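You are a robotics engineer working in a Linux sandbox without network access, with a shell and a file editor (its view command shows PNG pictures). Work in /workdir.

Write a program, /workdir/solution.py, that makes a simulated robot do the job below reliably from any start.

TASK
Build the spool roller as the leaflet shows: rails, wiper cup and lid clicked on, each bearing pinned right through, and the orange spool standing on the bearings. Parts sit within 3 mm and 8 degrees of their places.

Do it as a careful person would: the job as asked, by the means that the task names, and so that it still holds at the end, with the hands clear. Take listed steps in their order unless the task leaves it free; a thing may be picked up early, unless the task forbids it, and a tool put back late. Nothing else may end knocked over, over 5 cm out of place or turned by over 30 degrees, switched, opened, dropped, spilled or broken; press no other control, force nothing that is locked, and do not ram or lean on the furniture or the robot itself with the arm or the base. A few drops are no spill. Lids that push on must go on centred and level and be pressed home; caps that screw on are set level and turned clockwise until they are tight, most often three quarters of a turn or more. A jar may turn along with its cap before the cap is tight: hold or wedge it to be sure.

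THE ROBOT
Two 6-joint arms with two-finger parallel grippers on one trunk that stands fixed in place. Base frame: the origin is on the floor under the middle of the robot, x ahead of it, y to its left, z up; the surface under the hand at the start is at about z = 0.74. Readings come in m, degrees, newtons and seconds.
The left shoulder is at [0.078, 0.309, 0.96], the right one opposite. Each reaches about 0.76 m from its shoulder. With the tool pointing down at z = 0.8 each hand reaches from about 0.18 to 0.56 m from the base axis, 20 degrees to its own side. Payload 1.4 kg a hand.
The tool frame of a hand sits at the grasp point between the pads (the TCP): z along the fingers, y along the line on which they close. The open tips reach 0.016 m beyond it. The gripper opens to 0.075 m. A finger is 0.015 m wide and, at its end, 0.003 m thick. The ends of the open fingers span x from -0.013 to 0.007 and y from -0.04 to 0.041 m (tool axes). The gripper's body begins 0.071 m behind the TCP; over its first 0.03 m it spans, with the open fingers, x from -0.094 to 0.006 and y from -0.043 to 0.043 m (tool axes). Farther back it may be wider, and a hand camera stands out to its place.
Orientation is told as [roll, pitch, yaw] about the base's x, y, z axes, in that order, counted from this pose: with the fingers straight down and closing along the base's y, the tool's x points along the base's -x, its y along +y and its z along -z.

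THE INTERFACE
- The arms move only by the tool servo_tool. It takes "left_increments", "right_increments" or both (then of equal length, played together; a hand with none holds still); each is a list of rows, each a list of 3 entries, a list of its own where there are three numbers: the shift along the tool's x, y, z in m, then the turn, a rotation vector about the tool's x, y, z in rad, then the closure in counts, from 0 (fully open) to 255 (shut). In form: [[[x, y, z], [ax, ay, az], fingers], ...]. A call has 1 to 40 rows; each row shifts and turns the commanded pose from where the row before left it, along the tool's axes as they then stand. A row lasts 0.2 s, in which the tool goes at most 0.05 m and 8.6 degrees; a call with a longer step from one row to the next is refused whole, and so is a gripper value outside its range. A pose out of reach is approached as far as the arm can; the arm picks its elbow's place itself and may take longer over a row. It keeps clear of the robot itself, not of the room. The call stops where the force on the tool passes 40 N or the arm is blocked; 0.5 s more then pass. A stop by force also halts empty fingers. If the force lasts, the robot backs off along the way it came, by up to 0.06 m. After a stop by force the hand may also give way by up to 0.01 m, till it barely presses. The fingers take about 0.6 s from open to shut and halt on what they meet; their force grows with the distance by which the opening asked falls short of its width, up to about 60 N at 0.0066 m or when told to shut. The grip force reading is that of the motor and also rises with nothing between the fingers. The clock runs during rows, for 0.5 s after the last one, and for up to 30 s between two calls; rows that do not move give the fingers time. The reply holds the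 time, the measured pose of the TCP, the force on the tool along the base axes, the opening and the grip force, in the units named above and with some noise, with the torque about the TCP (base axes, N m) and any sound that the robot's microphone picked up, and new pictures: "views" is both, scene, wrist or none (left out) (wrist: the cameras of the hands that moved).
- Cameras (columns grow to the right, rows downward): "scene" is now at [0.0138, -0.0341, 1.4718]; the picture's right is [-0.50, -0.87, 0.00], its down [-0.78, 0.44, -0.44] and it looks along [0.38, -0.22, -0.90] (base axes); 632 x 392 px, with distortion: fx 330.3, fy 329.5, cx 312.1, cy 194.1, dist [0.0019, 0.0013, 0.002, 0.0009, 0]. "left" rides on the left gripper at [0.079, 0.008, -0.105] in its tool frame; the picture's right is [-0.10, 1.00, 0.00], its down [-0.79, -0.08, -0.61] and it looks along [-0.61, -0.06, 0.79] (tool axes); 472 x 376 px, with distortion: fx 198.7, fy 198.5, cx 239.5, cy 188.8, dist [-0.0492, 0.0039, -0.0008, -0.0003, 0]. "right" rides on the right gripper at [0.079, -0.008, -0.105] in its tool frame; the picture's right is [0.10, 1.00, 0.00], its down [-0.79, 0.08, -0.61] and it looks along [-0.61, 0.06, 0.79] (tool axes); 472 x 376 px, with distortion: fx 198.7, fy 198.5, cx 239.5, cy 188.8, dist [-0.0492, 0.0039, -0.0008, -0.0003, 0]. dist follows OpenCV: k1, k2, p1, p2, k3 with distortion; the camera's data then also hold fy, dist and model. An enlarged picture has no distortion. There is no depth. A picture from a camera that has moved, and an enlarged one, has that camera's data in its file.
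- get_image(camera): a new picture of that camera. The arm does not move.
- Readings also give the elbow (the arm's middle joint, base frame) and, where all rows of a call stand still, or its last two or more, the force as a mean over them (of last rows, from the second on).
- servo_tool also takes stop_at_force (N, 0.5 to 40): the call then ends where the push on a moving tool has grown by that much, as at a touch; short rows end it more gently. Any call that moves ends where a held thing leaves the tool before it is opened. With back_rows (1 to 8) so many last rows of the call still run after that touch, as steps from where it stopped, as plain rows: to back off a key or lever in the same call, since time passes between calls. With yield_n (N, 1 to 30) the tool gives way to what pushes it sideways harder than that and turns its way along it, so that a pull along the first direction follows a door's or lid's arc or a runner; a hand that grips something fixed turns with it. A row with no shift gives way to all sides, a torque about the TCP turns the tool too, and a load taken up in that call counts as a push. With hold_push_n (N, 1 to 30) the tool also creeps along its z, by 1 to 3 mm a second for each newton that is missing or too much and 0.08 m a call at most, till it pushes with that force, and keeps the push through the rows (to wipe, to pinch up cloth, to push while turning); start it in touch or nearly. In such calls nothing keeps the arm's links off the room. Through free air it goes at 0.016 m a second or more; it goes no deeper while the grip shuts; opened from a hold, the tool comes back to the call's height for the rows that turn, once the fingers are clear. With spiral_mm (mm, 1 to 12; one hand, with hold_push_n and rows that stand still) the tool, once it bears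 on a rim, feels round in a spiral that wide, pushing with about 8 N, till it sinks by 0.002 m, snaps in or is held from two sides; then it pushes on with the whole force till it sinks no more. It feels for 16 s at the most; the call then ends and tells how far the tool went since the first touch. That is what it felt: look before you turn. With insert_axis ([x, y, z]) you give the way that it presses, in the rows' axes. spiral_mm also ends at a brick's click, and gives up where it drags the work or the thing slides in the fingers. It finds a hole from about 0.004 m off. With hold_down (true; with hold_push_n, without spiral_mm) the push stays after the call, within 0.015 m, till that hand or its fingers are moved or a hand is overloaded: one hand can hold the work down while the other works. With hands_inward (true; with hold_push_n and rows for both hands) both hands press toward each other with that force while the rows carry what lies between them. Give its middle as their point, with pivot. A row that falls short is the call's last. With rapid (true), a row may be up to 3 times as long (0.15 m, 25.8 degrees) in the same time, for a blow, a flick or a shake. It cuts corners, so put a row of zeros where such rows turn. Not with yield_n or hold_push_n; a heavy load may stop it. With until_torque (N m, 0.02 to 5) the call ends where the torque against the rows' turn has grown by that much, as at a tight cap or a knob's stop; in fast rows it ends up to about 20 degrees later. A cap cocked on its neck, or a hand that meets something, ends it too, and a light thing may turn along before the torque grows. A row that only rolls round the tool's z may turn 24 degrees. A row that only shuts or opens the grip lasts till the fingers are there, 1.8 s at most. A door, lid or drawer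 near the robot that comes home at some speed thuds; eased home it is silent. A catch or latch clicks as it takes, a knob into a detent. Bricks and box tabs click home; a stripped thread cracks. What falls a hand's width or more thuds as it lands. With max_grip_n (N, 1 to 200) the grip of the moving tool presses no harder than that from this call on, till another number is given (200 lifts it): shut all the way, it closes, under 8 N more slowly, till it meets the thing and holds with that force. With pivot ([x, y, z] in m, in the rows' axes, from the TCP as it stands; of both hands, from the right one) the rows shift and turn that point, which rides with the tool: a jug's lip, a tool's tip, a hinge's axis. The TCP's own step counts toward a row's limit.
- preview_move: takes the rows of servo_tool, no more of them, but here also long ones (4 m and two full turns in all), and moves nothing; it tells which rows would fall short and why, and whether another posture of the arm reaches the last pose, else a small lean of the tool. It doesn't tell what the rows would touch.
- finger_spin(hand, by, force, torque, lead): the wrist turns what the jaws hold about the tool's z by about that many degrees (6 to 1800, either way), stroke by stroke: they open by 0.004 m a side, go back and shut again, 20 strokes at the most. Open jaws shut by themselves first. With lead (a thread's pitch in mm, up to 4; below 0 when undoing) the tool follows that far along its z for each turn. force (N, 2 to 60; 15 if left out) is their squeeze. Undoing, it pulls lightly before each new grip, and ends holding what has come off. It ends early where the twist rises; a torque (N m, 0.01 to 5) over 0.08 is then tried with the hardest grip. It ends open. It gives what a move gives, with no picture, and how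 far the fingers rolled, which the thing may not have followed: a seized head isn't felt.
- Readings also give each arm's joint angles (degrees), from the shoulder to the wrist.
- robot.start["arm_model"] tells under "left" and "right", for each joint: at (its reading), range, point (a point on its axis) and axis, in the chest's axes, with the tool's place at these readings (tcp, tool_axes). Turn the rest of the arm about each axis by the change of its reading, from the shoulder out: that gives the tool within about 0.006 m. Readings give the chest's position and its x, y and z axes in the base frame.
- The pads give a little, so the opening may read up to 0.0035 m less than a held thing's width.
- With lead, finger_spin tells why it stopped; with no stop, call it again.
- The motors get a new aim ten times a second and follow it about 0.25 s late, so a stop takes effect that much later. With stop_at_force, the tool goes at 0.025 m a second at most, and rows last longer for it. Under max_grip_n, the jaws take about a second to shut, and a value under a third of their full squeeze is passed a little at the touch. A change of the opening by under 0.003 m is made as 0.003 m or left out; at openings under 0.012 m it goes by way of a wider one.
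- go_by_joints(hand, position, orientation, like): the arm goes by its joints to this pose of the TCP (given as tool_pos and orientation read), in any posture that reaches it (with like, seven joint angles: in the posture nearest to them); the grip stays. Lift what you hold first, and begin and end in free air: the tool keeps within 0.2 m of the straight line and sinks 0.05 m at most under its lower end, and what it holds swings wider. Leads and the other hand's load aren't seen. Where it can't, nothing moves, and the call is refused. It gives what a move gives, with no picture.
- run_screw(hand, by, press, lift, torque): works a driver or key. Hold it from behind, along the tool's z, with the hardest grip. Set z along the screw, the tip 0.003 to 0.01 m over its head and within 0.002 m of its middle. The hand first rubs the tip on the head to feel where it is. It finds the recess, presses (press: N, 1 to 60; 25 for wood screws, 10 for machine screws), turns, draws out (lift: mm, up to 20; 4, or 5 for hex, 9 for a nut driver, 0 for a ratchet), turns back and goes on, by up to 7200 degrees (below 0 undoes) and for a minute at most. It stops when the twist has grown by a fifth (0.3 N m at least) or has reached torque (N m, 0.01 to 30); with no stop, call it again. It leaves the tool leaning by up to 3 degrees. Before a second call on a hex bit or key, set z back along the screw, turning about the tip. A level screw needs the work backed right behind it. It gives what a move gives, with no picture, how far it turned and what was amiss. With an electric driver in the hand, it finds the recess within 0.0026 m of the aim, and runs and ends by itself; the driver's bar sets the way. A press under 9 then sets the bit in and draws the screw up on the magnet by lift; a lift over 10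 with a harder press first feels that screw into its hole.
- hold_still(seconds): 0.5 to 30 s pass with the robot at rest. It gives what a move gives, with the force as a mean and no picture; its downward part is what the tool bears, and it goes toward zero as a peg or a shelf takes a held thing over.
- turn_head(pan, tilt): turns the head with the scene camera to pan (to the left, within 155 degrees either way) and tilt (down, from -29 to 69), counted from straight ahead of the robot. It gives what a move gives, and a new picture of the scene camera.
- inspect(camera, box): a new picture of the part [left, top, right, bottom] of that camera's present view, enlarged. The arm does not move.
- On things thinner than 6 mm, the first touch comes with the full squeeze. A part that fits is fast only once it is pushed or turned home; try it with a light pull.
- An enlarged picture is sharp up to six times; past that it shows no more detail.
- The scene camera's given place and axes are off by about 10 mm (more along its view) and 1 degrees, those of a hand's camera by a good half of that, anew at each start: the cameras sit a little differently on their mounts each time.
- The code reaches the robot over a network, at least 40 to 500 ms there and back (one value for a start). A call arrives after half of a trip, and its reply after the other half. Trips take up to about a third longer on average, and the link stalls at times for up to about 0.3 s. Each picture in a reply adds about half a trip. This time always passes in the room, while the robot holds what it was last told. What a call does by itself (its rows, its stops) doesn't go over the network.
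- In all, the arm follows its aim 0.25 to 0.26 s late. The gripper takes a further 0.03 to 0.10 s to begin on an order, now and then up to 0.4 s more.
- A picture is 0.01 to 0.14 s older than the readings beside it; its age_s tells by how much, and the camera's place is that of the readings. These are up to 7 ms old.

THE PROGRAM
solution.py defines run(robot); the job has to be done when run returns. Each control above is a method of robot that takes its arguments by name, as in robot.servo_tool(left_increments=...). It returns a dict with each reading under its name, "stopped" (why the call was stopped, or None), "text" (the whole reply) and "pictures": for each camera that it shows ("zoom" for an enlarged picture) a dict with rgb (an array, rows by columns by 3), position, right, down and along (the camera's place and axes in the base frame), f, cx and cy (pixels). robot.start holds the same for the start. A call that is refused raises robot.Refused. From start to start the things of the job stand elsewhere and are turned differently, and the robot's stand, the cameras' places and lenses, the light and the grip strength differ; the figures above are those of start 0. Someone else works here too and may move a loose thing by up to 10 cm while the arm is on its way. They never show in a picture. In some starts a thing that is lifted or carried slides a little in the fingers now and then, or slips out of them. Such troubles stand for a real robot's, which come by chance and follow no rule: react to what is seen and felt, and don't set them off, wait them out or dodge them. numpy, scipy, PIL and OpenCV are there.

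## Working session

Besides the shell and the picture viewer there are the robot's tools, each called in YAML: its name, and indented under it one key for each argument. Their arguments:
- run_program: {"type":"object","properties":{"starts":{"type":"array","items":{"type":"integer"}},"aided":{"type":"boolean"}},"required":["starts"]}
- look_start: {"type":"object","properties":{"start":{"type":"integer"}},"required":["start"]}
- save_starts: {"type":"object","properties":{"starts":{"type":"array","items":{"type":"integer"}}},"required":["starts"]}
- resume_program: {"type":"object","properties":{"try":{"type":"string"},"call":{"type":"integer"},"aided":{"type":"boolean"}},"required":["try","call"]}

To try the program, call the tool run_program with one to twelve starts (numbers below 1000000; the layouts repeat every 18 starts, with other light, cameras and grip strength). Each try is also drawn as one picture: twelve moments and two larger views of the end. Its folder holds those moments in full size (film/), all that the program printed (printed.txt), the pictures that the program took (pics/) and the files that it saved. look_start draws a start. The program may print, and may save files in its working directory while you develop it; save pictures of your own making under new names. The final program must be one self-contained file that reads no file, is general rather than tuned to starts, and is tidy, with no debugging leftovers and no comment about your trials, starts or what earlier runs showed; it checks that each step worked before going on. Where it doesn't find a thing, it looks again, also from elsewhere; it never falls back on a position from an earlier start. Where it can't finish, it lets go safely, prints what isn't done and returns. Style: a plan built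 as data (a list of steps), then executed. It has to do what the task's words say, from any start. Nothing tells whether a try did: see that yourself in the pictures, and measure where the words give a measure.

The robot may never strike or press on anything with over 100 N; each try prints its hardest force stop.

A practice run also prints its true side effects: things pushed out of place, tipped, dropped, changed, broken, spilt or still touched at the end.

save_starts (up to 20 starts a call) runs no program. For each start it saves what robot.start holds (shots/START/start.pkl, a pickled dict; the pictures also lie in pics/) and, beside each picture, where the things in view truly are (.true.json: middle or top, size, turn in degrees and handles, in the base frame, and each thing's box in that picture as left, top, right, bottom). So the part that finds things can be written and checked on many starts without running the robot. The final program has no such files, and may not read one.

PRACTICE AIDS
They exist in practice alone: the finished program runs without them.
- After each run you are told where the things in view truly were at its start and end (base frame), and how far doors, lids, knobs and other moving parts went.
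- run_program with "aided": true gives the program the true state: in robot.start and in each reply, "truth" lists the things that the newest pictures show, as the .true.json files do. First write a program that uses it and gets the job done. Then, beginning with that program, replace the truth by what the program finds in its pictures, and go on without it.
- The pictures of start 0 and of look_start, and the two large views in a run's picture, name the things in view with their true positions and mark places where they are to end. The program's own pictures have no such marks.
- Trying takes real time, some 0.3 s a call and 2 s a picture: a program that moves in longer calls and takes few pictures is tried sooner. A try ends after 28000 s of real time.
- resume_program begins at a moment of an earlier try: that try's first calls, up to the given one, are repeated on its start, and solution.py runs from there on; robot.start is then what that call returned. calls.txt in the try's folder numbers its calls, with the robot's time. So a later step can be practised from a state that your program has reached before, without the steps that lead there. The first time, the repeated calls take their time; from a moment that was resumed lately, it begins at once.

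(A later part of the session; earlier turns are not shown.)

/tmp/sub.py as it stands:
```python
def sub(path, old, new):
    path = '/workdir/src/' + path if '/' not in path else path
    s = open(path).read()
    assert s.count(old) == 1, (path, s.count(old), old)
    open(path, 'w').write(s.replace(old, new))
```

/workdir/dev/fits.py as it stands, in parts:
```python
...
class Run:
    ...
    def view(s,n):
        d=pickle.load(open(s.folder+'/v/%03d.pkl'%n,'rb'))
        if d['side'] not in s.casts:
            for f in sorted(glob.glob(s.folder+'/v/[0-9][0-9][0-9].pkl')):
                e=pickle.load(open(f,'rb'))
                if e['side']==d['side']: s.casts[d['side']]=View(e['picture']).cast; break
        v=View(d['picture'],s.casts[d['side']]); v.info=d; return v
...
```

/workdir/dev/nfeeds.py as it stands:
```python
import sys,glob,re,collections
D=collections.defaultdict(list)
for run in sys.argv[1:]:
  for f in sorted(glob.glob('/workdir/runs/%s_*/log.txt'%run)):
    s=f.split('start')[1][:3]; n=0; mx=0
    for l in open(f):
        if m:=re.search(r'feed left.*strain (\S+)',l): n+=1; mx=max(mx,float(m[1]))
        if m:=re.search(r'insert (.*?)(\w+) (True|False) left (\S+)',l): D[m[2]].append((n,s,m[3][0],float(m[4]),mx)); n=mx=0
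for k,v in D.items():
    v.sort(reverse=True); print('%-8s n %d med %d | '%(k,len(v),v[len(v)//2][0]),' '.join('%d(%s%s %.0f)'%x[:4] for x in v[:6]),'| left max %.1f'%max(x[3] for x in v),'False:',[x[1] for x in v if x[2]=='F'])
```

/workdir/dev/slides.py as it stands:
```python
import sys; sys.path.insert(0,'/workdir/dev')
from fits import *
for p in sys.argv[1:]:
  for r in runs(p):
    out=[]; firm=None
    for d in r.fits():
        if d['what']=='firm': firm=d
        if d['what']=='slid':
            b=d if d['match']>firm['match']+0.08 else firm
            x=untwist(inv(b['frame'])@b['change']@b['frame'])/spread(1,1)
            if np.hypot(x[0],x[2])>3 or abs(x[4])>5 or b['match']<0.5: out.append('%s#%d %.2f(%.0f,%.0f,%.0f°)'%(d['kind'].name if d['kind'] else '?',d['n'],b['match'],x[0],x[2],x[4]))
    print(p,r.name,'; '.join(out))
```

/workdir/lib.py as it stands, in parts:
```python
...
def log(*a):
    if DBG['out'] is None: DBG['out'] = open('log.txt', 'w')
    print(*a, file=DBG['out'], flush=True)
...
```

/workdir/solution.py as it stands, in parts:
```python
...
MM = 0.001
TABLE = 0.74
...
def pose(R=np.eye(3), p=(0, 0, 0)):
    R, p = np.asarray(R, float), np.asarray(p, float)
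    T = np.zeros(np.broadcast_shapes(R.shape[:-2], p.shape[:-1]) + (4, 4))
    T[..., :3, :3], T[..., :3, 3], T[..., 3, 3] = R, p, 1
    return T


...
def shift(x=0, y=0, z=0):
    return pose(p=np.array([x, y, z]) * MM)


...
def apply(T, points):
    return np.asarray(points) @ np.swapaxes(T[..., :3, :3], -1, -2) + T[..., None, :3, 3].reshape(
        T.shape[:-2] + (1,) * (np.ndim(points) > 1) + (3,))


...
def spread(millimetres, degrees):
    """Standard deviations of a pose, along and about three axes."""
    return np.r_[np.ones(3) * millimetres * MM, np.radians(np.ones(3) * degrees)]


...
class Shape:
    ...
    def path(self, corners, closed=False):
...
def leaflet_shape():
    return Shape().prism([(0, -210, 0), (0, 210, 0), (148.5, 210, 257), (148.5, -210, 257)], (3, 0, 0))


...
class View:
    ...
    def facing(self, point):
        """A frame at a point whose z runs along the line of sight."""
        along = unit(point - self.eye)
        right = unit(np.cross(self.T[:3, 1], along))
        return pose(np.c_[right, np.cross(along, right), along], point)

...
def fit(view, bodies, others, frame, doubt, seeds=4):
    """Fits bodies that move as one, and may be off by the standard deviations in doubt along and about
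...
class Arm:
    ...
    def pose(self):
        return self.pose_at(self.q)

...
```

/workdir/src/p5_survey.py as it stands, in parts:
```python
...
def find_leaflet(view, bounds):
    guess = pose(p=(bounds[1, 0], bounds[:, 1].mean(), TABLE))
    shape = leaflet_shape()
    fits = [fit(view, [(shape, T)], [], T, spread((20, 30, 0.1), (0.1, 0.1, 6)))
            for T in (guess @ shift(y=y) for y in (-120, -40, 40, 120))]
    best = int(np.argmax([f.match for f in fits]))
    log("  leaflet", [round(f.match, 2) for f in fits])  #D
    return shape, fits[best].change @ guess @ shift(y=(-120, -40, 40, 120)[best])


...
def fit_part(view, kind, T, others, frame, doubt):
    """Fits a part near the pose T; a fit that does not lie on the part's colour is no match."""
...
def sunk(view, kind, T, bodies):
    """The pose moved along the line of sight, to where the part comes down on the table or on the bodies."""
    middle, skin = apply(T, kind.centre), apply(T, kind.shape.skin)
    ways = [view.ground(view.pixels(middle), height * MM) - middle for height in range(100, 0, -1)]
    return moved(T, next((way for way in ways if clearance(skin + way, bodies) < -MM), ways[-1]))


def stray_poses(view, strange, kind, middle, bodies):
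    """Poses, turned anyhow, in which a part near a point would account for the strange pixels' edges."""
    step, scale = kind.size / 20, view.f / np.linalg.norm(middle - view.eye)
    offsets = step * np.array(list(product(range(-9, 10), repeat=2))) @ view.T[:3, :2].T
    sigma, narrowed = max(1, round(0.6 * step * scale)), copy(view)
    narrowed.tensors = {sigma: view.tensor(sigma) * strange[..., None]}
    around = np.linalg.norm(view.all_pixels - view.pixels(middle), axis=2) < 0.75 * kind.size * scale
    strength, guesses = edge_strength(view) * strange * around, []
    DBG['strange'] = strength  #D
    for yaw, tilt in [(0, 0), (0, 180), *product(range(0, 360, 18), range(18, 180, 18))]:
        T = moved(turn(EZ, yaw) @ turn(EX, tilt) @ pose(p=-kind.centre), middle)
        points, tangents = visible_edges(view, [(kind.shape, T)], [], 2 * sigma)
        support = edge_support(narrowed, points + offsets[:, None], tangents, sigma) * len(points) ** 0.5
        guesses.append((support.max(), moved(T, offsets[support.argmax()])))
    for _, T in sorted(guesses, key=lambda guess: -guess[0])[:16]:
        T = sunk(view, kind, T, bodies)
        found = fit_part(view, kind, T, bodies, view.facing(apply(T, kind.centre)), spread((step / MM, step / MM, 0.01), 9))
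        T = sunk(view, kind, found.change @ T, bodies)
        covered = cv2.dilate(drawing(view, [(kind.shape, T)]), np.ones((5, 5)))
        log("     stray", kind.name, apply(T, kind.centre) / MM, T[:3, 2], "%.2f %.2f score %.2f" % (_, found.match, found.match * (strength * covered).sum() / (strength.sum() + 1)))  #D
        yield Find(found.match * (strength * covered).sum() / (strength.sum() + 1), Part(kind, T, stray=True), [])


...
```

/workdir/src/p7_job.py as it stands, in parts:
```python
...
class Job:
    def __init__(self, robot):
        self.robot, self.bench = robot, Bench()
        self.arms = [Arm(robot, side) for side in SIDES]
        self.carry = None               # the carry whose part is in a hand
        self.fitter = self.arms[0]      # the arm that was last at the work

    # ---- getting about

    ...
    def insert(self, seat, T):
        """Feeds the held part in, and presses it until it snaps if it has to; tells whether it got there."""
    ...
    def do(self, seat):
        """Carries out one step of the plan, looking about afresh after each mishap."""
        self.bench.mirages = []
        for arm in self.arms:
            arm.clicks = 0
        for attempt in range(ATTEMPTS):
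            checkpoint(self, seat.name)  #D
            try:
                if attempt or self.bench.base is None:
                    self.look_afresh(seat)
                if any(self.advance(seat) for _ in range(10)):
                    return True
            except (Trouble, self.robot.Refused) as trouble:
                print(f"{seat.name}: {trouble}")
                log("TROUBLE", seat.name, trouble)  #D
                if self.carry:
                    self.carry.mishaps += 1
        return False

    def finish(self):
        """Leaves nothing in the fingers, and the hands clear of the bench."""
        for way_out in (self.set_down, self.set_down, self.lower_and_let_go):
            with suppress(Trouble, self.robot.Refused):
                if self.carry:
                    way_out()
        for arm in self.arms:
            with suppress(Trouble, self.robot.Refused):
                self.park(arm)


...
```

```bash
cd /workdir && python3 - <<'EOF'
import sys; sys.path.insert(0,'/tmp')
from sub import sub
sub('src/p5_survey.py', '''    guess = pose(p=(bounds[1, 0], bounds[:, 1].mean(), TABLE))
    shape = leaflet_shape()
    fits = [fit(view, [(shape, T)], [], T, spread((20, 30, 0.1), (0.1, 0.1, 6)))
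            for T in (guess @ shift(y=y) for y in (-120, -40, 40, 120))]
    best = int(np.argmax([f.match for f in fits]))
    log("  leaflet", [round(f.match, 2) for f in fits])  #D
    return shape, fits[best].change @ guess @ shift(y=(-120, -40, 40, 120)[best])
''', '''    """The leaflet's board, which leans behind the mat."""
    shape, behind = leaflet_shape(), pose(p=(bounds[1, 0], bounds[:, 1].mean(), TABLE))
    fits = [(fit(view, [(shape, T)], [], T, spread((20, 30, 0.1), (0.1, 0.1, 6))), T)
            for T in (behind @ shift(y=y) for y in (-120, -40, 40, 120))]
    found, T = max(fits, key=lambda option: option[0].match)
    log("  leaflet", [round(f.match, 2) for f, _ in fits])  #D
    return shape, found.change @ T
''')
sub('src/p5_survey.py', '''    for _, T in sorted(guesses, key=lambda guess: -guess[0])[:16]:
        T = sunk(view, kind, T, bodies)
        found = fit_part(view, kind, T, bodies, view.facing(apply(T, kind.centre)), spread((step / MM, step / MM, 0.01), 9))
''', '''    doubt = spread((step / MM, step / MM, 0.01), 9)
    for _, T in sorted(guesses, key=lambda guess: -guess[0])[:16]:
        T = sunk(view, kind, T, bodies)
        found = fit_part(view, kind, T, bodies, view.facing(apply(T, kind.centre)), doubt)
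''')
sub('src/p7_job.py', '''        self.fitter = self.arms[0]      # the arm that was last at the work
''', '''        self.fitter = self.arms[0]      # the arm that was last at the work
        self.setbacks = (Trouble, robot.Refused, ValueError, cv2.error)     # the last two: unusable pictures or poses
''')
sub('src/p7_job.py', '''            except (Trouble, self.robot.Refused) as trouble:
                print(f"{seat.name}: {trouble}")
                log("TROUBLE", seat.name, trouble)  #D
''', '''            except self.setbacks as trouble:
                print(f"{seat.name}: {trouble}")
                log("TROUBLE", seat.name, trouble, "" if isinstance(trouble, Trouble) else __import__("traceback").format_exc())  #D
''')
sub('src/p7_job.py', '''            with suppress(Trouble, self.robot.Refused):
                if self.carry:
                    way_out()
        for arm in self.arms:
            with suppress(Trouble, self.robot.Refused):
''', '''            with suppress(*self.setbacks):
                if self.carry:
                    way_out()
        for arm in self.arms:
            with suppress(*self.setbacks):
''')
EOF
python3 build.py final && python3 dev/lint.py | grep -v "unused local"; cp solution.py /tmp/final_042.py; python3 build.py dev && rm -rf src_042 && cp -r src src_042 && tail -5 solution.py | cut -c1-100; cat dev/scan.sh
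```

```text
unused globals []
unknown attrs {'append': 503}
unused attrs []
long lines []
    def __getstate__(s): return {}
def checkpoint(job, name):
    DBG['tag'] = name; log('==', name, 't', DBG['t'], 'call', DBG['calls'])
def keep_head(view):
    DBG['n'] += 1; os.makedirs('v', exist_ok=True); cv2.imwrite('v/%03d_head.png' % DBG['n'], view.r
#!/bin/bash
cd /workdir; grep -E "TROUBLE|press again|held up|heard.*(pop|thud)|blocked| short|left the tool" runs/$1_*/log.txt | sed "s/runs\/$1_start//; s/\/log.txt//" | cut -c1-130
python3 dev/nfeeds.py $1; python3 dev/slides.py $1 | awk 'NF>2'
grep -E "set down" runs/$1_*/log.txt | sed 's/runs\///; s/\/log.txt//' | awk '{gsub(/[\[\]]/," "); if ($NF>2.5 || $NF<-3) print}'
grep -E "seated\? spool" runs/$1_*/log.txt | sed 's/.*match//' | tr '\n' ' '
```

run_program:
  starts: [373,374,375,376,377,378,379,380,381,382,383,384]

```text
start 373: the program ran to its end; ended at 980 s after 643 calls; force stops 0; side effects: none; picture: runs/042_start373/film.png
truly, at the start (base frame, m): ball bearing middle [0.435, 0.19, 0.758], turned 0.0 degrees; white axle pin middle [0.453, 0.26, 0.759], turned 0.0 degrees; ball bearing middle [0.499, 0.19, 0.758], turned 0.0 degrees; white axle pin middle [0.501, 0.26, 0.759], turned 180.0 degrees; ball bearing middle [0.563, 0.19, 0.758], turned 0.0 degrees; white axle pin middle [0.549, 0.26, 0.759], turned 180.0 degrees; ball bearing middle [0.627, 0.19, 0.758], turned 0.0 degrees; white axle pin middle [0.597, 0.26, 0.759], turned 0.0 degrees; yellow felt plug middle [0.461, 0.396, 0.753], turned 1.0 degrees; orange filament spool middle [0.545, -0.2, 0.816], turned -85.0 degrees; blue rail middle [0.501, -0.031, 0.758], turned -91.0 degrees; blue rail middle [0.527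, -0.113, 0.758], turned -100.0 degrees; green wiper cup middle [0.405, 0.141, 0.754], turned -118.0 degrees; green wiper lid middle [0.422, -0.106, 0.752], turned -61.0 degrees; blue whistle middle [0.457, 0.513, 0.748], turned -10.0 degrees; yellow boat middle [0.567, 0.52, 0.75], turned 8.0 degrees
truly, at the end (base frame, m): ball bearing middle [0.596, 0.058, 0.778], turned 0.0 degrees; white axle pin middle [0.596, 0.063, 0.779], turned -180.0 degrees; ball bearing middle [0.511, 0.057, 0.778], turned 1.0 degrees; white axle pin middle [0.511, 0.062, 0.779], turned -180.0 degrees; ball bearing middle [0.596, 0.017, 0.778], turned 0.0 degrees; white axle pin middle [0.596, 0.012, 0.779], turned -180.0 degrees; ball bearing middle [0.511, 0.017, 0.778], turned -180.0 degrees; white axle pin middle [0.511, 0.012, 0.779], turned -180.0 degrees; yellow felt plug middle [0.459, 0.038, 0.777], turned -41.0 degrees; orange filament spool middle [0.553, 0.037, 0.852], turned 0.0 degrees; blue rail middle [0.553, 0.058, 0.77], turned -90.0 degrees; blue rail middle [0.553, 0.017, 0.77], turned -90.0 degrees; green wiper cup middle [0.459, 0.037, 0.766], turned -93.0 degrees; green wiper lid middle [0.459, 0.037, 0.786], turned -45.0 degrees; blue whistle middle [0.457, 0.513, 0.748], turned -10.0 degrees; yellow boat middle [0.567, 0.52, 0.75], turned 8.0 degrees
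The spool roller is built.

start 374: the program ran to its end; ended at 1039 s after 602 calls; force stops 0; side effects: none; picture: runs/042_start374/film.png
truly, at the start (base frame, m): ball bearing middle [0.335, 0.19, 0.758], turned 0.0 degrees; white axle pin middle [0.353, 0.26, 0.759], turned 0.0 degrees; ball bearing middle [0.399, 0.19, 0.758], turned 0.0 degrees; white axle pin middle [0.401, 0.26, 0.759], turned 180.0 degrees; ball bearing middle [0.463, 0.19, 0.758], turned 0.0 degrees; white axle pin middle [0.449, 0.26, 0.759], turned 180.0 degrees; ball bearing middle [0.527, 0.19, 0.758], turned 0.0 degrees; white axle pin middle [0.497, 0.26, 0.759], turned 0.0 degrees; yellow felt plug middle [0.333, 0.131, 0.753], turned 61.0 degrees; orange filament spool middle [0.445, -0.2, 0.816], turned -85.0 degrees; blue rail middle [0.45, -0.033, 0.758], turned -84.0 degrees; blue rail middle [0.444, -0.102, 0.758], turned -99.0 degrees; green wiper cup middle [0.279, 0.158, 0.754], turned 68.0 degrees; green wiper lid middle [0.325, -0.082, 0.752], turned -90.0 degrees; roller base middle [0.432, 0.04, 0.75], turned -90.0 degrees; blue whistle middle [0.357, 0.513, 0.748], turned -10.0 degrees
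truly, at the end (base frame, m): ball bearing middle [0.412, 0.06, 0.778], turned 0.0 degrees; white axle pin middle [0.497, 0.066, 0.779], turned 1.0 degrees; ball bearing middle [0.497, 0.061, 0.778], turned -1.0 degrees; white axle pin middle [0.413, 0.065, 0.779], turned 1.0 degrees; ball bearing middle [0.498, 0.021, 0.778], turned 3.0 degrees; white axle pin middle [0.497, 0.015, 0.779], turned -179.0 degrees; ball bearing middle [0.413, 0.019, 0.778], turned -176.0 degrees; white axle pin middle [0.413, 0.014, 0.779], turned -179.0 degrees; yellow felt plug middle [0.361, 0.04, 0.777], turned 53.0 degrees; orange filament spool middle [0.455, 0.04, 0.852], turned 0.0 degrees; blue rail middle [0.455, 0.06, 0.77], turned -89.0 degrees; blue rail middle [0.455, 0.019, 0.77], turned -89.0 degrees; green wiper cup middle [0.361, 0.04, 0.766], turned 91.0 degrees; green wiper lid middle [0.361, 0.04, 0.786], turned -78.0 degrees; blue whistle middle [0.357, 0.513, 0.748], turned -10.0 degrees; yellow boat middle [0.467, 0.52, 0.75], turned 8.0 degrees
The spool roller is built.

start 375: the program ran to its end; ended at 1074 s after 709 calls; force stops 0; side effects: none; picture: runs/042_start375/film.png
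truly, at the start (base frame, m): ball bearing middle [0.385, 0.14, 0.758], turned 0.0 degrees; white axle pin middle [0.403, 0.211, 0.759], turned 0.0 degrees; ball bearing middle [0.449, 0.14, 0.758], turned 0.0 degrees; white axle pin middle [0.451, 0.211, 0.759], turned 180.0 degrees; ball bearing middle [0.513, 0.14, 0.758], turned 0.0 degrees; white axle pin middle [0.499, 0.211, 0.759], turned 180.0 degrees; ball bearing middle [0.577, 0.14, 0.758], turned 0.0 degrees; white axle pin middle [0.547, 0.211, 0.759], turned 0.0 degrees; yellow felt plug middle [0.35, -0.037, 0.753], turned -177.0 degrees; orange filament spool middle [0.495, -0.25, 0.816], turned -85.0 degrees; blue rail middle [0.401, -0.094, 0.758], turned -104.0 degrees; blue rail middle [0.489, -0.171, 0.758], turned -86.0 degrees; green wiper cup middle [0.396, 0.078, 0.754], turned 50.0 degrees; green wiper lid middle [0.334, 0.064, 0.752], turned 39.0 degrees; roller base middle [0.482, -0.01, 0.75], turned -90.0 degrees; blue whistle middle [0.407, 0.463, 0.748], turned -10.0 degrees
truly, at the end (base frame, m): ball bearing middle [0.547, 0.011, 0.778], turned 0.0 degrees; white axle pin middle [0.547, 0.016, 0.779], turned -180.0 degrees; ball bearing middle [0.463, 0.011, 0.778], turned -1.0 degrees; white axle pin middle [0.463, 0.016, 0.779], turned 179.0 degrees; ball bearing middle [0.547, -0.031, 0.778], turned 0.0 degrees; white axle pin middle [0.547, -0.036, 0.779], turned 180.0 degrees; ball bearing middle [0.463, -0.03, 0.778], turned 179.0 degrees; white axle pin middle [0.463, -0.035, 0.779], turned 0.0 degrees; yellow felt plug middle [0.411, -0.01, 0.777], turned -176.0 degrees; orange filament spool middle [0.505, -0.01, 0.852], turned 0.0 degrees; blue rail middle [0.505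, 0.011, 0.77], turned -90.0 degrees; blue rail middle [0.505, -0.03, 0.77], turned -90.0 degrees; green wiper cup middle [0.411, -0.01, 0.766], turned 0.0 degrees; green wiper lid middle [0.411, -0.01, 0.786], turned 30.0 degrees; blue whistle middle [0.407, 0.463, 0.748], turned -10.0 degrees; white toy box right lid wing middle [0.387, 0.657, 0.741], turned to 0.0 degrees (shut 90.0, open 0.0)
truly, parts that move: white toy box right lid wing turns from 90 (shut) to 0 (open) degrees: 0 at the start, 0 to 0 on the way, 0 at the end
The spool roller is built.

start 376: the program ran to its end; ended at 913 s after 576 calls; force stops 0; side effects: none; picture: runs/042_start376/film.png
truly, at the start (base frame, m): ball bearing middle [0.335, 0.19, 0.758], turned 0.0 degrees; white axle pin middle [0.353, 0.26, 0.759], turned 0.0 degrees; ball bearing middle [0.399, 0.19, 0.758], turned 0.0 degrees; white axle pin middle [0.401, 0.26, 0.759], turned 180.0 degrees; ball bearing middle [0.463, 0.19, 0.758], turned 0.0 degrees; white axle pin middle [0.449, 0.26, 0.759], turned 180.0 degrees; ball bearing middle [0.527, 0.19, 0.758], turned 0.0 degrees; white axle pin middle [0.497, 0.26, 0.759], turned 0.0 degrees; yellow felt plug middle [0.306, 0.094, 0.753], turned 27.0 degrees; orange filament spool middle [0.445, -0.2, 0.816], turned -85.0 degrees; blue rail middle [0.382, -0.043, 0.758], turned -93.0 degrees; blue rail middle [0.435, -0.105, 0.758], turned -97.0 degrees; green wiper cup middle [0.277, 0.042, 0.754], turned -122.0 degrees; green wiper lid middle [0.304, -0.089, 0.752], turned 88.0 degrees; roller base middle [0.432, 0.04, 0.75], turned -90.0 degrees; blue whistle middle [0.357, 0.513, 0.748], turned -10.0 degrees
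truly, at the end (base frame, m): ball bearing middle [0.413, 0.06, 0.778], turned 179.0 degrees; white axle pin middle [0.497, 0.065, 0.779], turned -180.0 degrees; ball bearing middle [0.497, 0.061, 0.778], turned 3.0 degrees; white axle pin middle [0.413, 0.065, 0.779], turned 0.0 degrees; ball bearing middle [0.498, 0.019, 0.778], turned 1.0 degrees; white axle pin middle [0.498, 0.015, 0.779], turned -179.0 degrees; ball bearing middle [0.413, 0.02, 0.778], turned 178.0 degrees; white axle pin middle [0.413, 0.015, 0.779], turned 180.0 degrees; yellow felt plug middle [0.361, 0.04, 0.777], turned 29.0 degrees; orange filament spool middle [0.455, 0.039, 0.852], turned 1.0 degrees; blue rail middle [0.455, 0.061, 0.77], turned -90.0 degrees; blue rail middle [0.455, 0.02, 0.77], turned -90.0 degrees; green wiper cup middle [0.361, 0.04, 0.766], turned -180.0 degrees; green wiper lid middle [0.361, 0.04, 0.786], turned 104.0 degrees; blue whistle middle [0.357, 0.513, 0.748], turned -10.0 degrees; yellow boat middle [0.467, 0.52, 0.75], turned 8.0 degrees
left rail: the rail is not where it was
The spool roller is built.

start 377: the program ran to its end; ended at 1280 s after 623 calls; force stops 0; side effects: none; picture: runs/042_start377/film.png
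truly, at the start (base frame, m): ball bearing middle [0.385, 0.14, 0.758], turned 0.0 degrees; white axle pin middle [0.403, 0.211, 0.759], turned 0.0 degrees; ball bearing middle [0.449, 0.14, 0.758], turned 0.0 degrees; white axle pin middle [0.451, 0.211, 0.759], turned 180.0 degrees; ball bearing middle [0.513, 0.14, 0.758], turned 0.0 degrees; white axle pin middle [0.499, 0.211, 0.759], turned 180.0 degrees; ball bearing middle [0.577, 0.14, 0.758], turned 0.0 degrees; white axle pin middle [0.547, 0.211, 0.759], turned 0.0 degrees; yellow felt plug middle [0.614, -0.025, 0.753], turned -84.0 degrees; orange filament spool middle [0.495, -0.25, 0.816], turned -85.0 degrees; blue rail middle [0.462, -0.09, 0.758], turned -89.0 degrees; blue rail middle [0.533, -0.167, 0.758], turned -68.0 degrees; green wiper cup middle [0.415, 0.085, 0.754], turned 33.0 degrees; green wiper lid middle [0.316, 0.058, 0.752], turned 136.0 degrees; roller base middle [0.482, -0.01, 0.75], turned -90.0 degrees; blue whistle middle [0.407, 0.463, 0.748], turned -10.0 degrees
truly, at the end (base frame, m): ball bearing middle [0.548, 0.011, 0.778], turned 0.0 degrees; white axle pin middle [0.547, 0.016, 0.779], turned -180.0 degrees; ball bearing middle [0.463, 0.01, 0.778], turned 1.0 degrees; white axle pin middle [0.463, 0.015, 0.779], turned -180.0 degrees; ball bearing middle [0.547, -0.03, 0.778], turned 179.0 degrees; white axle pin middle [0.547, -0.035, 0.779], turned 180.0 degrees; ball bearing middle [0.463, -0.03, 0.778], turned 174.0 degrees; white axle pin middle [0.463, -0.035, 0.779], turned 180.0 degrees; orange filament spool middle [0.505, -0.011, 0.852], turned 0.0 degrees; blue rail middle [0.505, 0.011, 0.77], turned -90.0 degrees; blue rail middle [0.505,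 -0.03, 0.77], turned -90.0 degrees; green wiper cup middle [0.411, -0.011, 0.766], turned 1.0 degrees; green wiper lid middle [0.411, -0.011, 0.786], turned 132.0 degrees; blue whistle middle [0.407, 0.463, 0.748], turned -10.0 degrees; yellow boat middle [0.516, 0.47, 0.75], turned 8.0 degrees; white toy box lid flap middle [0.49, 0.57, 0.741], turned to 0.0 degrees (shut 90.0, open 0.0)
truly, parts that move: white toy box right lid wing turns from 90 (shut) to 0 (open) degrees: 0 at the start, 0 to 0 on the way, 0 at the end; white toy box lid flap turns from 90 (shut) to 0 (open) degrees: 0 at the start, 0 to 0 on the way, 0 at the end
The spool roller is built.

start 378: the program ran to its end; ended at 951 s after 652 calls; force stops 0; side effects: none; picture: runs/042_start378/film.png
truly, at the start (base frame, m): ball bearing middle [0.385, 0.04, 0.758], turned 0.0 degrees; white axle pin middle [0.403, 0.11, 0.759], turned 0.0 degrees; ball bearing middle [0.449, 0.04, 0.758], turned 0.0 degrees; white axle pin middle [0.451, 0.11, 0.759], turned 180.0 degrees; ball bearing middle [0.513, 0.04, 0.758], turned 0.0 degrees; white axle pin middle [0.499, 0.11, 0.759], turned 180.0 degrees; ball bearing middle [0.577, 0.04, 0.758], turned 0.0 degrees; white axle pin middle [0.547, 0.11, 0.759], turned 0.0 degrees; yellow felt plug middle [0.287, 0.056, 0.753], turned 147.0 degrees; orange filament spool middle [0.495, -0.35, 0.816], turned -85.0 degrees; blue rail middle [0.417, -0.205, 0.758], turned -95.0 degrees; blue rail middle [0.486, -0.28, 0.758], turned -68.0 degrees; green wiper cup middle [0.329, -0.106, 0.754], turned -105.0 degrees; green wiper lid middle [0.303, -0.193, 0.752], turned -178.0 degrees; roller base middle [0.482, -0.11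, 0.75], turned -90.0 degrees; blue whistle middle [0.407, 0.363, 0.748], turned -10.0 degrees
truly, at the end (base frame, m): ball bearing middle [0.547, -0.09, 0.778], turned 1.0 degrees; white axle pin middle [0.547, -0.085, 0.779], turned -179.0 degrees; ball bearing middle [0.462, -0.09, 0.778], turned -177.0 degrees; white axle pin middle [0.463, -0.085, 0.779], turned -180.0 degrees; ball bearing middle [0.547, -0.131, 0.778], turned 3.0 degrees; white axle pin middle [0.547, -0.136, 0.779], turned -180.0 degrees; ball bearing middle [0.462, -0.131, 0.778], turned -180.0 degrees; white axle pin middle [0.463, -0.136, 0.779], turned -180.0 degrees; yellow felt plug middle [0.411, -0.111, 0.777], turned 117.0 degrees; orange filament spool middle [0.505, -0.112, 0.852], turned 1.0 degrees; blue rail middle [0.505, -0.09, 0.77], turned -90.0 degrees; blue rail middle [0.505, -0.131, 0.77], turned -90.0 degrees; green wiper cup middle [0.411, -0.11, 0.766], turned 180.0 degrees; green wiper lid middle [0.411, -0.11, 0.786], turned -172.0 degrees; blue whistle middle [0.407, 0.363, 0.748], turned -10.0 degrees; white toy box right lid wing middle [0.388, 0.557, 0.741], turned to 0.0 degrees (shut 90.0, open 0.0)
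truly, parts that move: white toy box right lid wing turns from 90 (shut) to 0 (open) degrees: 0 at the start, 0 to 0 on the way, 0 at the end
right rail: the rail is not where it was
The spool roller is built.

start 379: the program ran to its end; ended at 932 s after 596 calls; force stops 0; side effects: none; picture: runs/042_start379/film.png
truly, at the start (base frame, m): ball bearing middle [0.385, 0.09, 0.758], turned 0.0 degrees; white axle pin middle [0.403, 0.16, 0.759], turned 0.0 degrees; ball bearing middle [0.449, 0.09, 0.758], turned 0.0 degrees; white axle pin middle [0.451, 0.16, 0.759], turned 180.0 degrees; ball bearing middle [0.513, 0.09, 0.758], turned 0.0 degrees; white axle pin middle [0.499, 0.16, 0.759], turned 180.0 degrees; ball bearing middle [0.577, 0.09, 0.758], turned 0.0 degrees; white axle pin middle [0.547, 0.16, 0.759], turned 0.0 degrees; yellow felt plug middle [0.31, -0.06, 0.753], turned 156.0 degrees; orange filament spool middle [0.495, -0.3, 0.816], turned -85.0 degrees; blue rail middle [0.437, -0.138, 0.758], turned -89.0 degrees; blue rail middle [0.523, -0.222, 0.758], turned -119.0 degrees; green wiper cup middle [0.306, 0.064, 0.754], turned -14.0 degrees; green wiper lid middle [0.292, -0.133, 0.752], turned -29.0 degrees; blue whistle middle [0.407, 0.413, 0.748], turned -10.0 degrees; white toy box right lid wing middle [0.388, 0.607, 0.741], turned to 0.0 degrees (shut 90.0, open 0.0)
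truly, at the end (base frame, m): ball bearing middle [0.547, -0.04, 0.778], turned 0.0 degrees; white axle pin middle [0.547, -0.034, 0.779], turned 180.0 degrees; ball bearing middle [0.462, -0.039, 0.778], turned 178.0 degrees; white axle pin middle [0.463, -0.034, 0.779], turned 180.0 degrees; ball bearing middle [0.547, -0.08, 0.778], turned 1.0 degrees; white axle pin middle [0.547, -0.085, 0.779], turned 1.0 degrees; ball bearing middle [0.462, -0.08, 0.778], turned 1.0 degrees; white axle pin middle [0.463, -0.086, 0.779], turned -179.0 degrees; yellow felt plug middle [0.411, -0.059, 0.777], turned 146.0 degrees; orange filament spool middle [0.505, -0.062, 0.852], turned -1.0 degrees; blue rail middle [0.505, -0.039, 0.77], turned -90.0 degrees; blue rail middle [0.505, -0.08, 0.77], turned -89.0 degrees; green wiper cup middle [0.411, -0.06, 0.766], turned 0.0 degrees; green wiper lid middle [0.411, -0.06, 0.786], turned -39.0 degrees; blue whistle middle [0.407, 0.413, 0.748], turned -10.0 degrees; white toy box right lid wing middle [0.388, 0.607, 0.741], turned to 0.0 degrees (shut 90.0, open 0.0)
truly, parts that move: white toy box right lid wing turns from 90 (shut) to 0 (open) degrees: 0 at the start, 0 to 0 on the way, 0 at the end
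The spool roller is built.

start 380: the program ran to its end; ended at 989 s after 624 calls; force stops 0; side effects: none; picture: runs/042_start380/film.png
truly, at the start (base frame, m): ball bearing middle [0.435, 0.09, 0.758], turned 0.0 degrees; white axle pin middle [0.453, 0.16, 0.759], turned 0.0 degrees; ball bearing middle [0.499, 0.09, 0.758], turned 0.0 degrees; white axle pin middle [0.501, 0.16, 0.759], turned 180.0 degrees; ball bearing middle [0.563, 0.09, 0.758], turned 0.0 degrees; white axle pin middle [0.549, 0.16, 0.759], turned 180.0 degrees; ball bearing middle [0.627, 0.09, 0.758], turned 0.0 degrees; white axle pin middle [0.597, 0.16, 0.759], turned 0.0 degrees; yellow felt plug middle [0.621, 0.031, 0.753], turned 33.0 degrees; orange filament spool middle [0.545, -0.3, 0.816], turned -85.0 degrees; blue rail middle [0.454, -0.135, 0.758], turned -99.0 degrees; blue rail middle [0.578, -0.233, 0.758], turned -98.0 degrees; green wiper cup middle [0.38, -0.031, 0.754], turned -29.0 degrees; green wiper lid middle [0.348, -0.174, 0.752], turned 180.0 degrees; blue whistle middle [0.457, 0.413, 0.748], turned -10.0 degrees; white toy box right lid wing middle [0.438, 0.607, 0.741], turned to 0.0 degrees (shut 90.0, open 0.0)
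truly, at the end (base frame, m): ball bearing middle [0.598, -0.041, 0.778], turned -1.0 degrees; white axle pin middle [0.598, -0.036, 0.779], turned 179.0 degrees; ball bearing middle [0.513, -0.04, 0.778], turned -1.0 degrees; white axle pin middle [0.513, -0.035, 0.779], turned 179.0 degrees; ball bearing middle [0.597, -0.082, 0.778], turned -1.0 degrees; white axle pin middle [0.597, -0.087, 0.779], turned 179.0 degrees; ball bearing middle [0.513, -0.081, 0.778], turned 180.0 degrees; white axle pin middle [0.513, -0.086, 0.779], turned 179.0 degrees; orange filament spool middle [0.555, -0.06, 0.852], turned -1.0 degrees; blue rail middle [0.555, -0.04, 0.77], turned -91.0 degrees; blue rail middle [0.555, -0.081, 0.77], turned -91.0 degrees; green wiper cup middle [0.461, -0.06, 0.766], turned -1.0 degrees; green wiper lid middle [0.461, -0.06, 0.786], turned -175.0 degrees; blue whistle middle [0.457, 0.413, 0.748], turned -10.0 degrees; white toy box right lid wing middle [0.438, 0.607, 0.741], turned to 0.0 degrees (shut 90.0, open 0.0); white toy box lid flap middle [0.54, 0.52, 0.741], turned to 0.0 degrees (shut 90.0, open 0.0)
truly, parts that move: white toy box right lid wing turns from 90 (shut) to 0 (open) degrees: 0 at the start, 0 to 0 on the way, 0 at the end; white toy box lid flap turns from 90 (shut) to 0 (open) degrees: 0 at the start, 0 to 0 on the way, 0 at the end
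The spool roller is built.

start 381: the program ran to its end; ended at 1209 s after 633 calls; force stops 0; side effects: none; picture: runs/042_start381/film.png
truly, at the start (base frame, m): ball bearing middle [0.435, 0.09, 0.758], turned 0.0 degrees; white axle pin middle [0.453, 0.16, 0.759], turned 0.0 degrees; ball bearing middle [0.499, 0.09, 0.758], turned 0.0 degrees; white axle pin middle [0.501, 0.16, 0.759], turned 180.0 degrees; ball bearing middle [0.563, 0.09, 0.758], turned 0.0 degrees; white axle pin middle [0.549, 0.16, 0.759], turned 180.0 degrees; ball bearing middle [0.627, 0.09, 0.758], turned 0.0 degrees; white axle pin middle [0.597, 0.16, 0.759], turned 0.0 degrees; yellow felt plug middle [0.369, -0.111, 0.753], turned 140.0 degrees; orange filament spool middle [0.545, -0.3, 0.816], turned -85.0 degrees; blue rail middle [0.488, -0.133, 0.758], turned -96.0 degrees; blue rail middle [0.465, -0.209, 0.758], turned -110.0 degrees; green wiper cup middle [0.339, 0.054, 0.754], turned 82.0 degrees; green wiper lid middle [0.427, 0.007, 0.752], turned 1.0 degrees; roller base middle [0.532, -0.06, 0.75], turned -90.0 degrees; blue whistle middle [0.457, 0.413, 0.748], turned -10.0 degrees
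truly, at the end (base frame, m): ball bearing middle [0.597, -0.04, 0.778], turned 180.0 degrees; white axle pin middle [0.597, -0.035, 0.779], turned 180.0 degrees; ball bearing middle [0.512, -0.04, 0.778], turned 0.0 degrees; white axle pin middle [0.512, -0.034, 0.779], turned 180.0 degrees; ball bearing middle [0.597, -0.081, 0.778], turned 180.0 degrees; white axle pin middle [0.597, -0.086, 0.779], turned 179.0 degrees; ball bearing middle [0.512, -0.079, 0.778], turned 0.0 degrees; white axle pin middle [0.512, -0.085, 0.779], turned 179.0 degrees; yellow felt plug middle [0.46, -0.059, 0.777], turned 141.0 degrees; orange filament spool middle [0.555, -0.06, 0.852], turned 0.0 degrees; blue rail middle [0.555, -0.039, 0.77], turned -90.0 degrees; blue rail middle [0.555, -0.08, 0.77], turned -91.0 degrees; green wiper cup middle [0.461, -0.059, 0.766], turned 89.0 degrees; green wiper lid middle [0.461, -0.059, 0.786], turned -9.0 degrees; blue whistle middle [0.457, 0.413, 0.748], turned -10.0 degrees; white toy box right lid wing middle [0.438, 0.607, 0.741], turned to 0.0 degrees (shut 90.0, open 0.0)
truly, parts that move: white toy box right lid wing turns from 90 (shut) to 0 (open) degrees: 0 at the start, 0 to 0 on the way, 0 at the end
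The spool roller is built.

start 382: the program ran to its end; ended at 949 s after 648 calls; force stops 0; side effects: none; picture: runs/042_start382/film.png
truly, at the start (base frame, m): ball bearing middle [0.435, 0.19, 0.758], turned 0.0 degrees; white axle pin middle [0.453, 0.26, 0.759], turned 0.0 degrees; ball bearing middle [0.499, 0.19, 0.758], turned 0.0 degrees; white axle pin middle [0.501, 0.26, 0.759], turned 180.0 degrees; ball bearing middle [0.563, 0.19, 0.758], turned 0.0 degrees; white axle pin middle [0.549, 0.26, 0.759], turned 180.0 degrees; ball bearing middle [0.627, 0.19, 0.758], turned 0.0 degrees; white axle pin middle [0.597, 0.26, 0.759], turned 0.0 degrees; yellow felt plug middle [0.378, 0.146, 0.753], turned -63.0 degrees; orange filament spool middle [0.545, -0.2, 0.816], turned -85.0 degrees; blue rail middle [0.55, -0.042, 0.758], turned -73.0 degrees; blue rail middle [0.497, -0.131, 0.758], turned -76.0 degrees; green wiper cup middle [0.392, 0.244, 0.754], turned -120.0 degrees; green wiper lid middle [0.384, -0.008, 0.752], turned -90.0 degrees; blue whistle middle [0.457, 0.513, 0.748], turned -10.0 degrees; roller base middle [0.532, 0.04, 0.75], turned -90.0 degrees
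truly, at the end (base frame, m): ball bearing middle [0.598, 0.059, 0.778], turned 0.0 degrees; white axle pin middle [0.597, 0.065, 0.779], turned -180.0 degrees; ball bearing middle [0.512, 0.059, 0.778], turned 0.0 degrees; white axle pin middle [0.513, 0.064, 0.779], turned -180.0 degrees; ball bearing middle [0.597, 0.019, 0.778], turned 1.0 degrees; white axle pin middle [0.597, 0.014, 0.779], turned -179.0 degrees; ball bearing middle [0.513, 0.018, 0.778], turned 174.0 degrees; white axle pin middle [0.513, 0.013, 0.779], turned -179.0 degrees; yellow felt plug middle [0.461, 0.038, 0.777], turned -67.0 degrees; orange filament spool middle [0.555, 0.039, 0.852], turned 0.0 degrees; blue rail middle [0.555, 0.06, 0.77], turned -90.0 degrees; blue rail middle [0.555, 0.019, 0.77], turned -89.0 degrees; green wiper cup middle [0.461, 0.039, 0.766], turned -179.0 degrees; green wiper lid middle [0.461, 0.039, 0.786], turned -80.0 degrees; blue whistle middle [0.457, 0.513, 0.748], turned -10.0 degrees; yellow boat middle [0.567, 0.52, 0.75], turned 8.0 degrees
The spool roller is built.

start 383: the program ran to its end; ended at 1191 s after 692 calls; force stops 0; side effects: none; picture: runs/042_start383/film.png
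truly, at the start (base frame, m): ball bearing middle [0.285, 0.14, 0.758], turned 0.0 degrees; white axle pin middle [0.303, 0.21, 0.759], turned 0.0 degrees; ball bearing middle [0.349, 0.14, 0.758], turned 0.0 degrees; white axle pin middle [0.351, 0.21, 0.759], turned 180.0 degrees; ball bearing middle [0.413, 0.14, 0.758], turned 0.0 degrees; white axle pin middle [0.399, 0.21, 0.759], turned 180.0 degrees; ball bearing middle [0.477, 0.14, 0.758], turned 0.0 degrees; white axle pin middle [0.447, 0.21, 0.759], turned 0.0 degrees; yellow felt plug middle [0.442, 0.271, 0.753], turned -69.0 degrees; orange filament spool middle [0.395, -0.25, 0.816], turned -85.0 degrees; blue rail middle [0.375, -0.108, 0.758], turned -97.0 degrees; blue rail middle [0.287, -0.175, 0.758], turned -107.0 degrees; green wiper cup middle [0.232, 0.207, 0.754], turned 17.0 degrees; green wiper lid middle [0.195, -0.059, 0.752], turned -1.0 degrees; roller base middle [0.382, -0.01, 0.75], turned -90.0 degrees; blue whistle middle [0.307, 0.463, 0.748], turned -10.0 degrees
truly, at the end (base frame, m): ball bearing middle [0.448, -0.031, 0.778], turned 0.0 degrees; white axle pin middle [0.447, 0.015, 0.779], turned 180.0 degrees; ball bearing middle [0.448, 0.009, 0.778], turned 0.0 degrees; white axle pin middle [0.363, 0.015, 0.779], turned 180.0 degrees; ball bearing middle [0.363, 0.01, 0.778], turned -176.0 degrees; white axle pin middle [0.447, -0.036, 0.779], turned 0.0 degrees; ball bearing middle [0.363, -0.031, 0.778], turned 1.0 degrees; white axle pin middle [0.363, -0.036, 0.779], turned -180.0 degrees; yellow felt plug middle [0.311, -0.011, 0.777], turned -113.0 degrees; orange filament spool middle [0.405, -0.009, 0.852], turned -1.0 degrees; blue rail middle [0.405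, 0.01, 0.77], turned -90.0 degrees; blue rail middle [0.405, -0.031, 0.77], turned -90.0 degrees; green wiper cup middle [0.311, -0.011, 0.766], turned 0.0 degrees; green wiper lid middle [0.311, -0.011, 0.786], turned 15.0 degrees; blue whistle middle [0.307, 0.463, 0.748], turned -10.0 degrees; yellow boat middle [0.417, 0.47, 0.75], turned 8.0 degrees
felt plug: the plug is not where it was
The spool roller is built.

start 384: the program ran to its end; ended at 954 s after 596 calls; force stops 0; side effects: none; picture: runs/042_start384/film.png
truly, at the start (base frame, m): ball bearing middle [0.385, 0.04, 0.758], turned 0.0 degrees; white axle pin middle [0.403, 0.11, 0.759], turned 0.0 degrees; ball bearing middle [0.449, 0.04, 0.758], turned 0.0 degrees; white axle pin middle [0.451, 0.11, 0.759], turned 180.0 degrees; ball bearing middle [0.513, 0.04, 0.758], turned 0.0 degrees; white axle pin middle [0.499, 0.11, 0.759], turned 180.0 degrees; ball bearing middle [0.577, 0.04, 0.758], turned 0.0 degrees; white axle pin middle [0.547, 0.11, 0.759], turned 0.0 degrees; yellow felt plug middle [0.584, -0.024, 0.753], turned 133.0 degrees; orange filament spool middle [0.495, -0.35, 0.816], turned -85.0 degrees; blue rail middle [0.393, -0.194, 0.758], turned -95.0 degrees; blue rail middle [0.46, -0.272, 0.758], turned -74.0 degrees; green wiper cup middle [0.288, 0.056, 0.754], turned 55.0 degrees; green wiper lid middle [0.355, -0.077, 0.752], turned -58.0 degrees; roller base middle [0.482, -0.11, 0.75], turned -90.0 degrees; blue whistle middle [0.407, 0.363, 0.748], turned -10.0 degrees
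truly, at the end (base frame, m): ball bearing middle [0.548, -0.09, 0.778], turned -1.0 degrees; white axle pin middle [0.548, -0.085, 0.779], turned 179.0 degrees; ball bearing middle [0.463, -0.09, 0.778], turned 179.0 degrees; white axle pin middle [0.463, -0.084, 0.779], turned 179.0 degrees; ball bearing middle [0.548, -0.131, 0.778], turned 4.0 degrees; white axle pin middle [0.547, -0.136, 0.779], turned 180.0 degrees; ball bearing middle [0.463, -0.13, 0.778], turned 179.0 degrees; white axle pin middle [0.463, -0.135, 0.779], turned 179.0 degrees; yellow felt plug middle [0.411, -0.111, 0.777], turned 130.0 degrees; orange filament spool middle [0.505, -0.112, 0.852], turned -1.0 degrees; blue rail middle [0.505, -0.09, 0.77], turned -91.0 degrees; blue rail middle [0.505, -0.131, 0.77], turned -90.0 degrees; green wiper cup middle [0.411, -0.11, 0.766], turned 90.0 degrees; green wiper lid middle [0.411, -0.11, 0.786], turned -63.0 degrees; blue whistle middle [0.407, 0.363, 0.748], turned -10.0 degrees; white toy box right lid wing middle [0.388, 0.557, 0.741], turned to 0.0 degrees (shut 90.0, open 0.0)
truly, parts that move: white toy box right lid wing turns from 90 (shut) to 0 (open) degrees: 0 at the start, 0 to 0 on the way, 0 at the end
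The spool roller is built.
```

```bash
cd /workdir; ls runs/042_start379 | head -20; bash dev/scan.sh 042; echo; for r in 034 035 037 038 042; do grep -E "seated\? spool" runs/${r}_*/log.txt | sed 's/runs\///; s/\/log.txt.*match//'; done | awk '{gsub(/[\[\]]/," "); print $1, $2, $3, $4, $5}' | sort -k4 -n | column -c 200
```

```text
calls.txt
film
film.png
log.txt
pics
printed.txt
solution.py
v
375:   held up [ 6.69 11.03 -2.  ]
376:TROUBLE left rail the rail is not where it was 
376:   held up [ -2.12 -10.3  -11.05]
378:TROUBLE right rail the rail is not where it was 
379:   !! 476.8 None ['heard: pop']
380:   !! 407.0 None ['heard: pop']
382:   !! 115.1 stopped in row 2 (right hand): the arm was blocked; the commanded pose is now the measured one ['stopped in row 2 
382:  press again left rail True
382:   held up [ 1.22 -7.21 10.98]
383:   !! 452.8 stopped in row 2 (left hand): the held thing left the tool; the commanded pose is now the measured one ['stopped i
383:TROUBLE felt plug the plug is not where it was 
384:   !! 499.6 None ['heard: pop']
rail     n 24 med 6 |  17(384T 1) 17(384T 0) 9(383T 1) 8(382T 1) 8(382T 0) 8(381T 0) | left max 1.5 False: []
bearing  n 48 med 6 |  17(380T 16) 15(378T 16) 14(374T 14) 12(379T 13) 11(373T 13) 10(379T 14) | left max 15.9 False: []
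pin      n 49 med 15 |  63(375T 8) 44(377T 8) 43(383T 12) 30(381T 7) 22(375T 9) 22(375F 15) | left max 14.6 False: ['375']
cup      n 12 med 7 |  10(382T 1) 10(378T 2) 9(381T 2) 8(379T 2) 7(376T 1) 7(374T 2) | left max 1.8 False: []
plug     n 12 med 8 |  12(384T 5) 10(377T 5) 10(374T 3) 9(380T 4) 9(379T 3) 9(378T 5) | left max 5.1 False: []
lid      n 12 med 12 |  26(381T -0) 26(380T 4) 25(378T 1) 14(377T -1) 13(375T 1) 13(374T -0) | left max 4.2 False: []
spool    n 14 med 9 |  15(379T -1) 14(378T -0) 13(384T -0) 13(381T -0) 13(375T 1) 10(383T -0) | left max 0.6 False: []
042 373 rail#17 0.88(-0,19,-2°)
042 375 pin#69 0.45(-0,0,3°)
042 380 lid#84 0.68(4,-6,-3°)
 0.84 [ 0.43 -2.2   0.16]  0.83 [ 0.77 -2.38 -0.11]  0.92 [ 0.23 -2.28  0.51]  0.78 [ 0.32 -2.55  0.31]  0.83 [ 0.18  0.45 -0.12]  0.80 [ 0.56  0.46 -0.36]  0.79 [ 0.41 -0.09 -0.09]  0.84 [ 0.08 -0.83  0.17]  0.84 [ 0.13 -0.76 -0.03]  0.87 [ 0.21 -2.13 -0.04]  0.83 [ 0.03 -2.64 -0.09]  0.85 [ 0.17 -2.24  0.07]  0.89 [-0.01 -2.96  0.09]  0.86 [ 0.15 -0.9   0.04]  0.84 [ 0.23 -1.86 -0.32]  0.80 [ 0.58  0.75 -0.48]  0.80 [ 0.36 -0.52 -0.22]  0.83 [ 0.56  0.05 -0.33]  0.79 [0.04 1.15 0.09]  0.82 [ 0.31 -1.56 -0.5 ] bash: column: command not found
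```

```bash
cd /workdir && sed -n '/== spool/,$p' runs/042_start379/log.txt | cut -c1-170
```

```text
== spool t 870.3 call 558
   route [np.int32(0), np.int32(2), 3] 2
  plan right cost 0.8 [ 490.38 -301.55  815.96] stop None
   way rise (40, 40) spare 1.5 26
  view 86 right spool t 879.0 call 561
   mat 167 inl 0.95 sd [0.23 0.25 0.16] d [-2.15  1.63  1.84]
   learn right local [ 0.74  1.95 -2.27 -0.52 -0.26  0.14]
   fit match 0.83 n 466 surprise 1.0 [ 0.51 -0.34 -0.27 -0.27  0.   -0.1 ]
   colour 0.81
  pick look spool match 0.83 [ 0.51 -0.34 -0.27]
   settle [ 1.09 -0.19 -1.64]
   settle [-0.17 -0.15 -2.36]
   settle [ 2.13 -0.84  3.76]
   settle [-0.37 -0.59 -1.18]
   settle [ 0.44 -0.57  2.31]
   settle [ 0.63 -0.55  0.41]
  gripped gap 43.7 tilt 10
  view 87 right spool t 889.1 call 571
   fit match 0.86 n 570 surprise 0.9 [ 0.32 -0.21 -0.52 -0.02  0.61 -0.17]
   colour 0.77
   fit match 0.85 n 572 surprise 1.0 [-0.23 -0.22 -0.78 -0.02  1.48 -0.18]
   colour 0.77
  lifted spool [ 0.67  0.   -0.54]
   way rise (20, 20) spare 1.5 20
  view 88 right spool t 894.7 call 573
   mat 215 inl 0.94 sd [0.18 0.14 0.12] d [-0.18 -0.36 -1.58]
   learn right local [ 1.94  1.27 -0.32 -0.12  0.06 -0.21]
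   fit match 0.85 n 570 surprise 0.6 [ 0.01 -0.17  0.07  0.01  0.15 -0.21]
   colour 0.64
   fit match 0.85 n 572 surprise 0.6 [-0.05 -0.17  0.05  0.01  0.26 -0.21]
   colour 0.63
   fit match 0.74 n 457 surprise 0.0 [ 0.   -0.16  0.   -0.    0.   -0.13]
   settle [-0.16  1.25 -2.58]
   settle [ 0.03  1.51 -0.54]
  view 89 right spool t 898.7 call 577
   fit match 0.84 n 570 surprise 0.6 [ 0.03 -0.15 -0.18 -0.01 -0.09 -0.22]
   colour 0.62
   fit match 0.84 n 574 surprise 0.5 [ 0.13 -0.15 -0.16 -0.01 -0.22 -0.21]
   colour 0.62
   fit match 0.72 n 478 surprise 1.1 [-0.17  0.58  0.57  0.01  0.02  0.12]
   feed left 19.3 [ 0.47  0.08 -0.  ] strain 2.7 stalls 0 rot [ 0.02 -0.41 -0.3 ]
   feed left 18.7 [-0.11 -1.27  0.  ] strain 3.1 stalls 0 rot [ 0.18  0.02 -0.25]
   feed left 19.7 [ 0.97 -1.8  -0.  ] strain 4.5 stalls 0 rot [ 0.07 -0.27 -0.45]
   feed left 20.9 [ 1.89 -1.47 -0.  ] strain 6.1 stalls 0 rot [-0.03 -0.26 -0.13]
   feed left 21.0 [ 1.8  -1.42 -0.  ] strain 7.3 stalls 0 rot [-0.03 -0.26 -0.08]
   feed left 19.4 [ 0.54 -0.66 -0.  ] strain 6.8 stalls 0 rot [-0.12 -0.06 -0.01]
   feed left 17.6 [ 0.07 -0.32 -0.  ] strain 7.0 stalls 0 rot [-0.02  0.03  0.04]
   feed left 13.6 [-1.04 -0.85  0.  ] strain 6.9 stalls 0 rot [-0.11  0.23  0.04]
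   feed left 12.8 [ 0.13 -0.28 -0.  ] strain 7.5 stalls 1 rot [-0.02  0.03  0.05]
   feed left 12.2 [ 0.72  0.98 -0.  ] strain 6.7 stalls 2 rot [ 0.08 -0.07 -0.05]
   feed left 5.9 [-1.71  0.56  0.  ] strain 5.7 stalls 0 rot [-0.1   0.33  0.09]
   feed left 6.7 [-0.83  0.87  0.  ] strain 5.2 stalls 1 rot [-0.01  0.13  0.08]
   feed left 1.5 [-0.98  0.88  0.  ] strain 4.3 stalls 0 rot [-0.02  0.13  0.26]
   feed left 1.4 [-0.95  0.91  0.  ] strain 3.8 stalls 1 rot [-0.02  0.13  0.28]
   feed left 2.6 [ 1.63  1.88 -0.  ] strain 4.7 stalls 2 rot [ 0.43 -0.78 -0.06]
  insert spool True left -0.6 clicks 0
  view 90 right spool t 922.6 call 595
   mat 214 inl 0.94 sd [0.14 0.12 0.11] d [ 0.51 -0.25  0.36]
   learn right local [ 1.28  0.58  0.11 -0.08  0.03 -0.14]
   fit match 0.69 n 483 surprise 0.0 [-0.07  0.02  0.    0.    0.    0.14]
   fit match 0.84 n 627 surprise 1.6 [ 0.23 -1.86 -0.32  0.04  0.37 -0.06]
   colour 0.67
  seated? spool match 0.84 [ 0.23 -1.86 -0.32]
   way rise (20, 20) spare 8.1 37
END 0 left; t 932.0 calls 596 cpu 65 strains [2.55 4.53 5.6  6.36]
```

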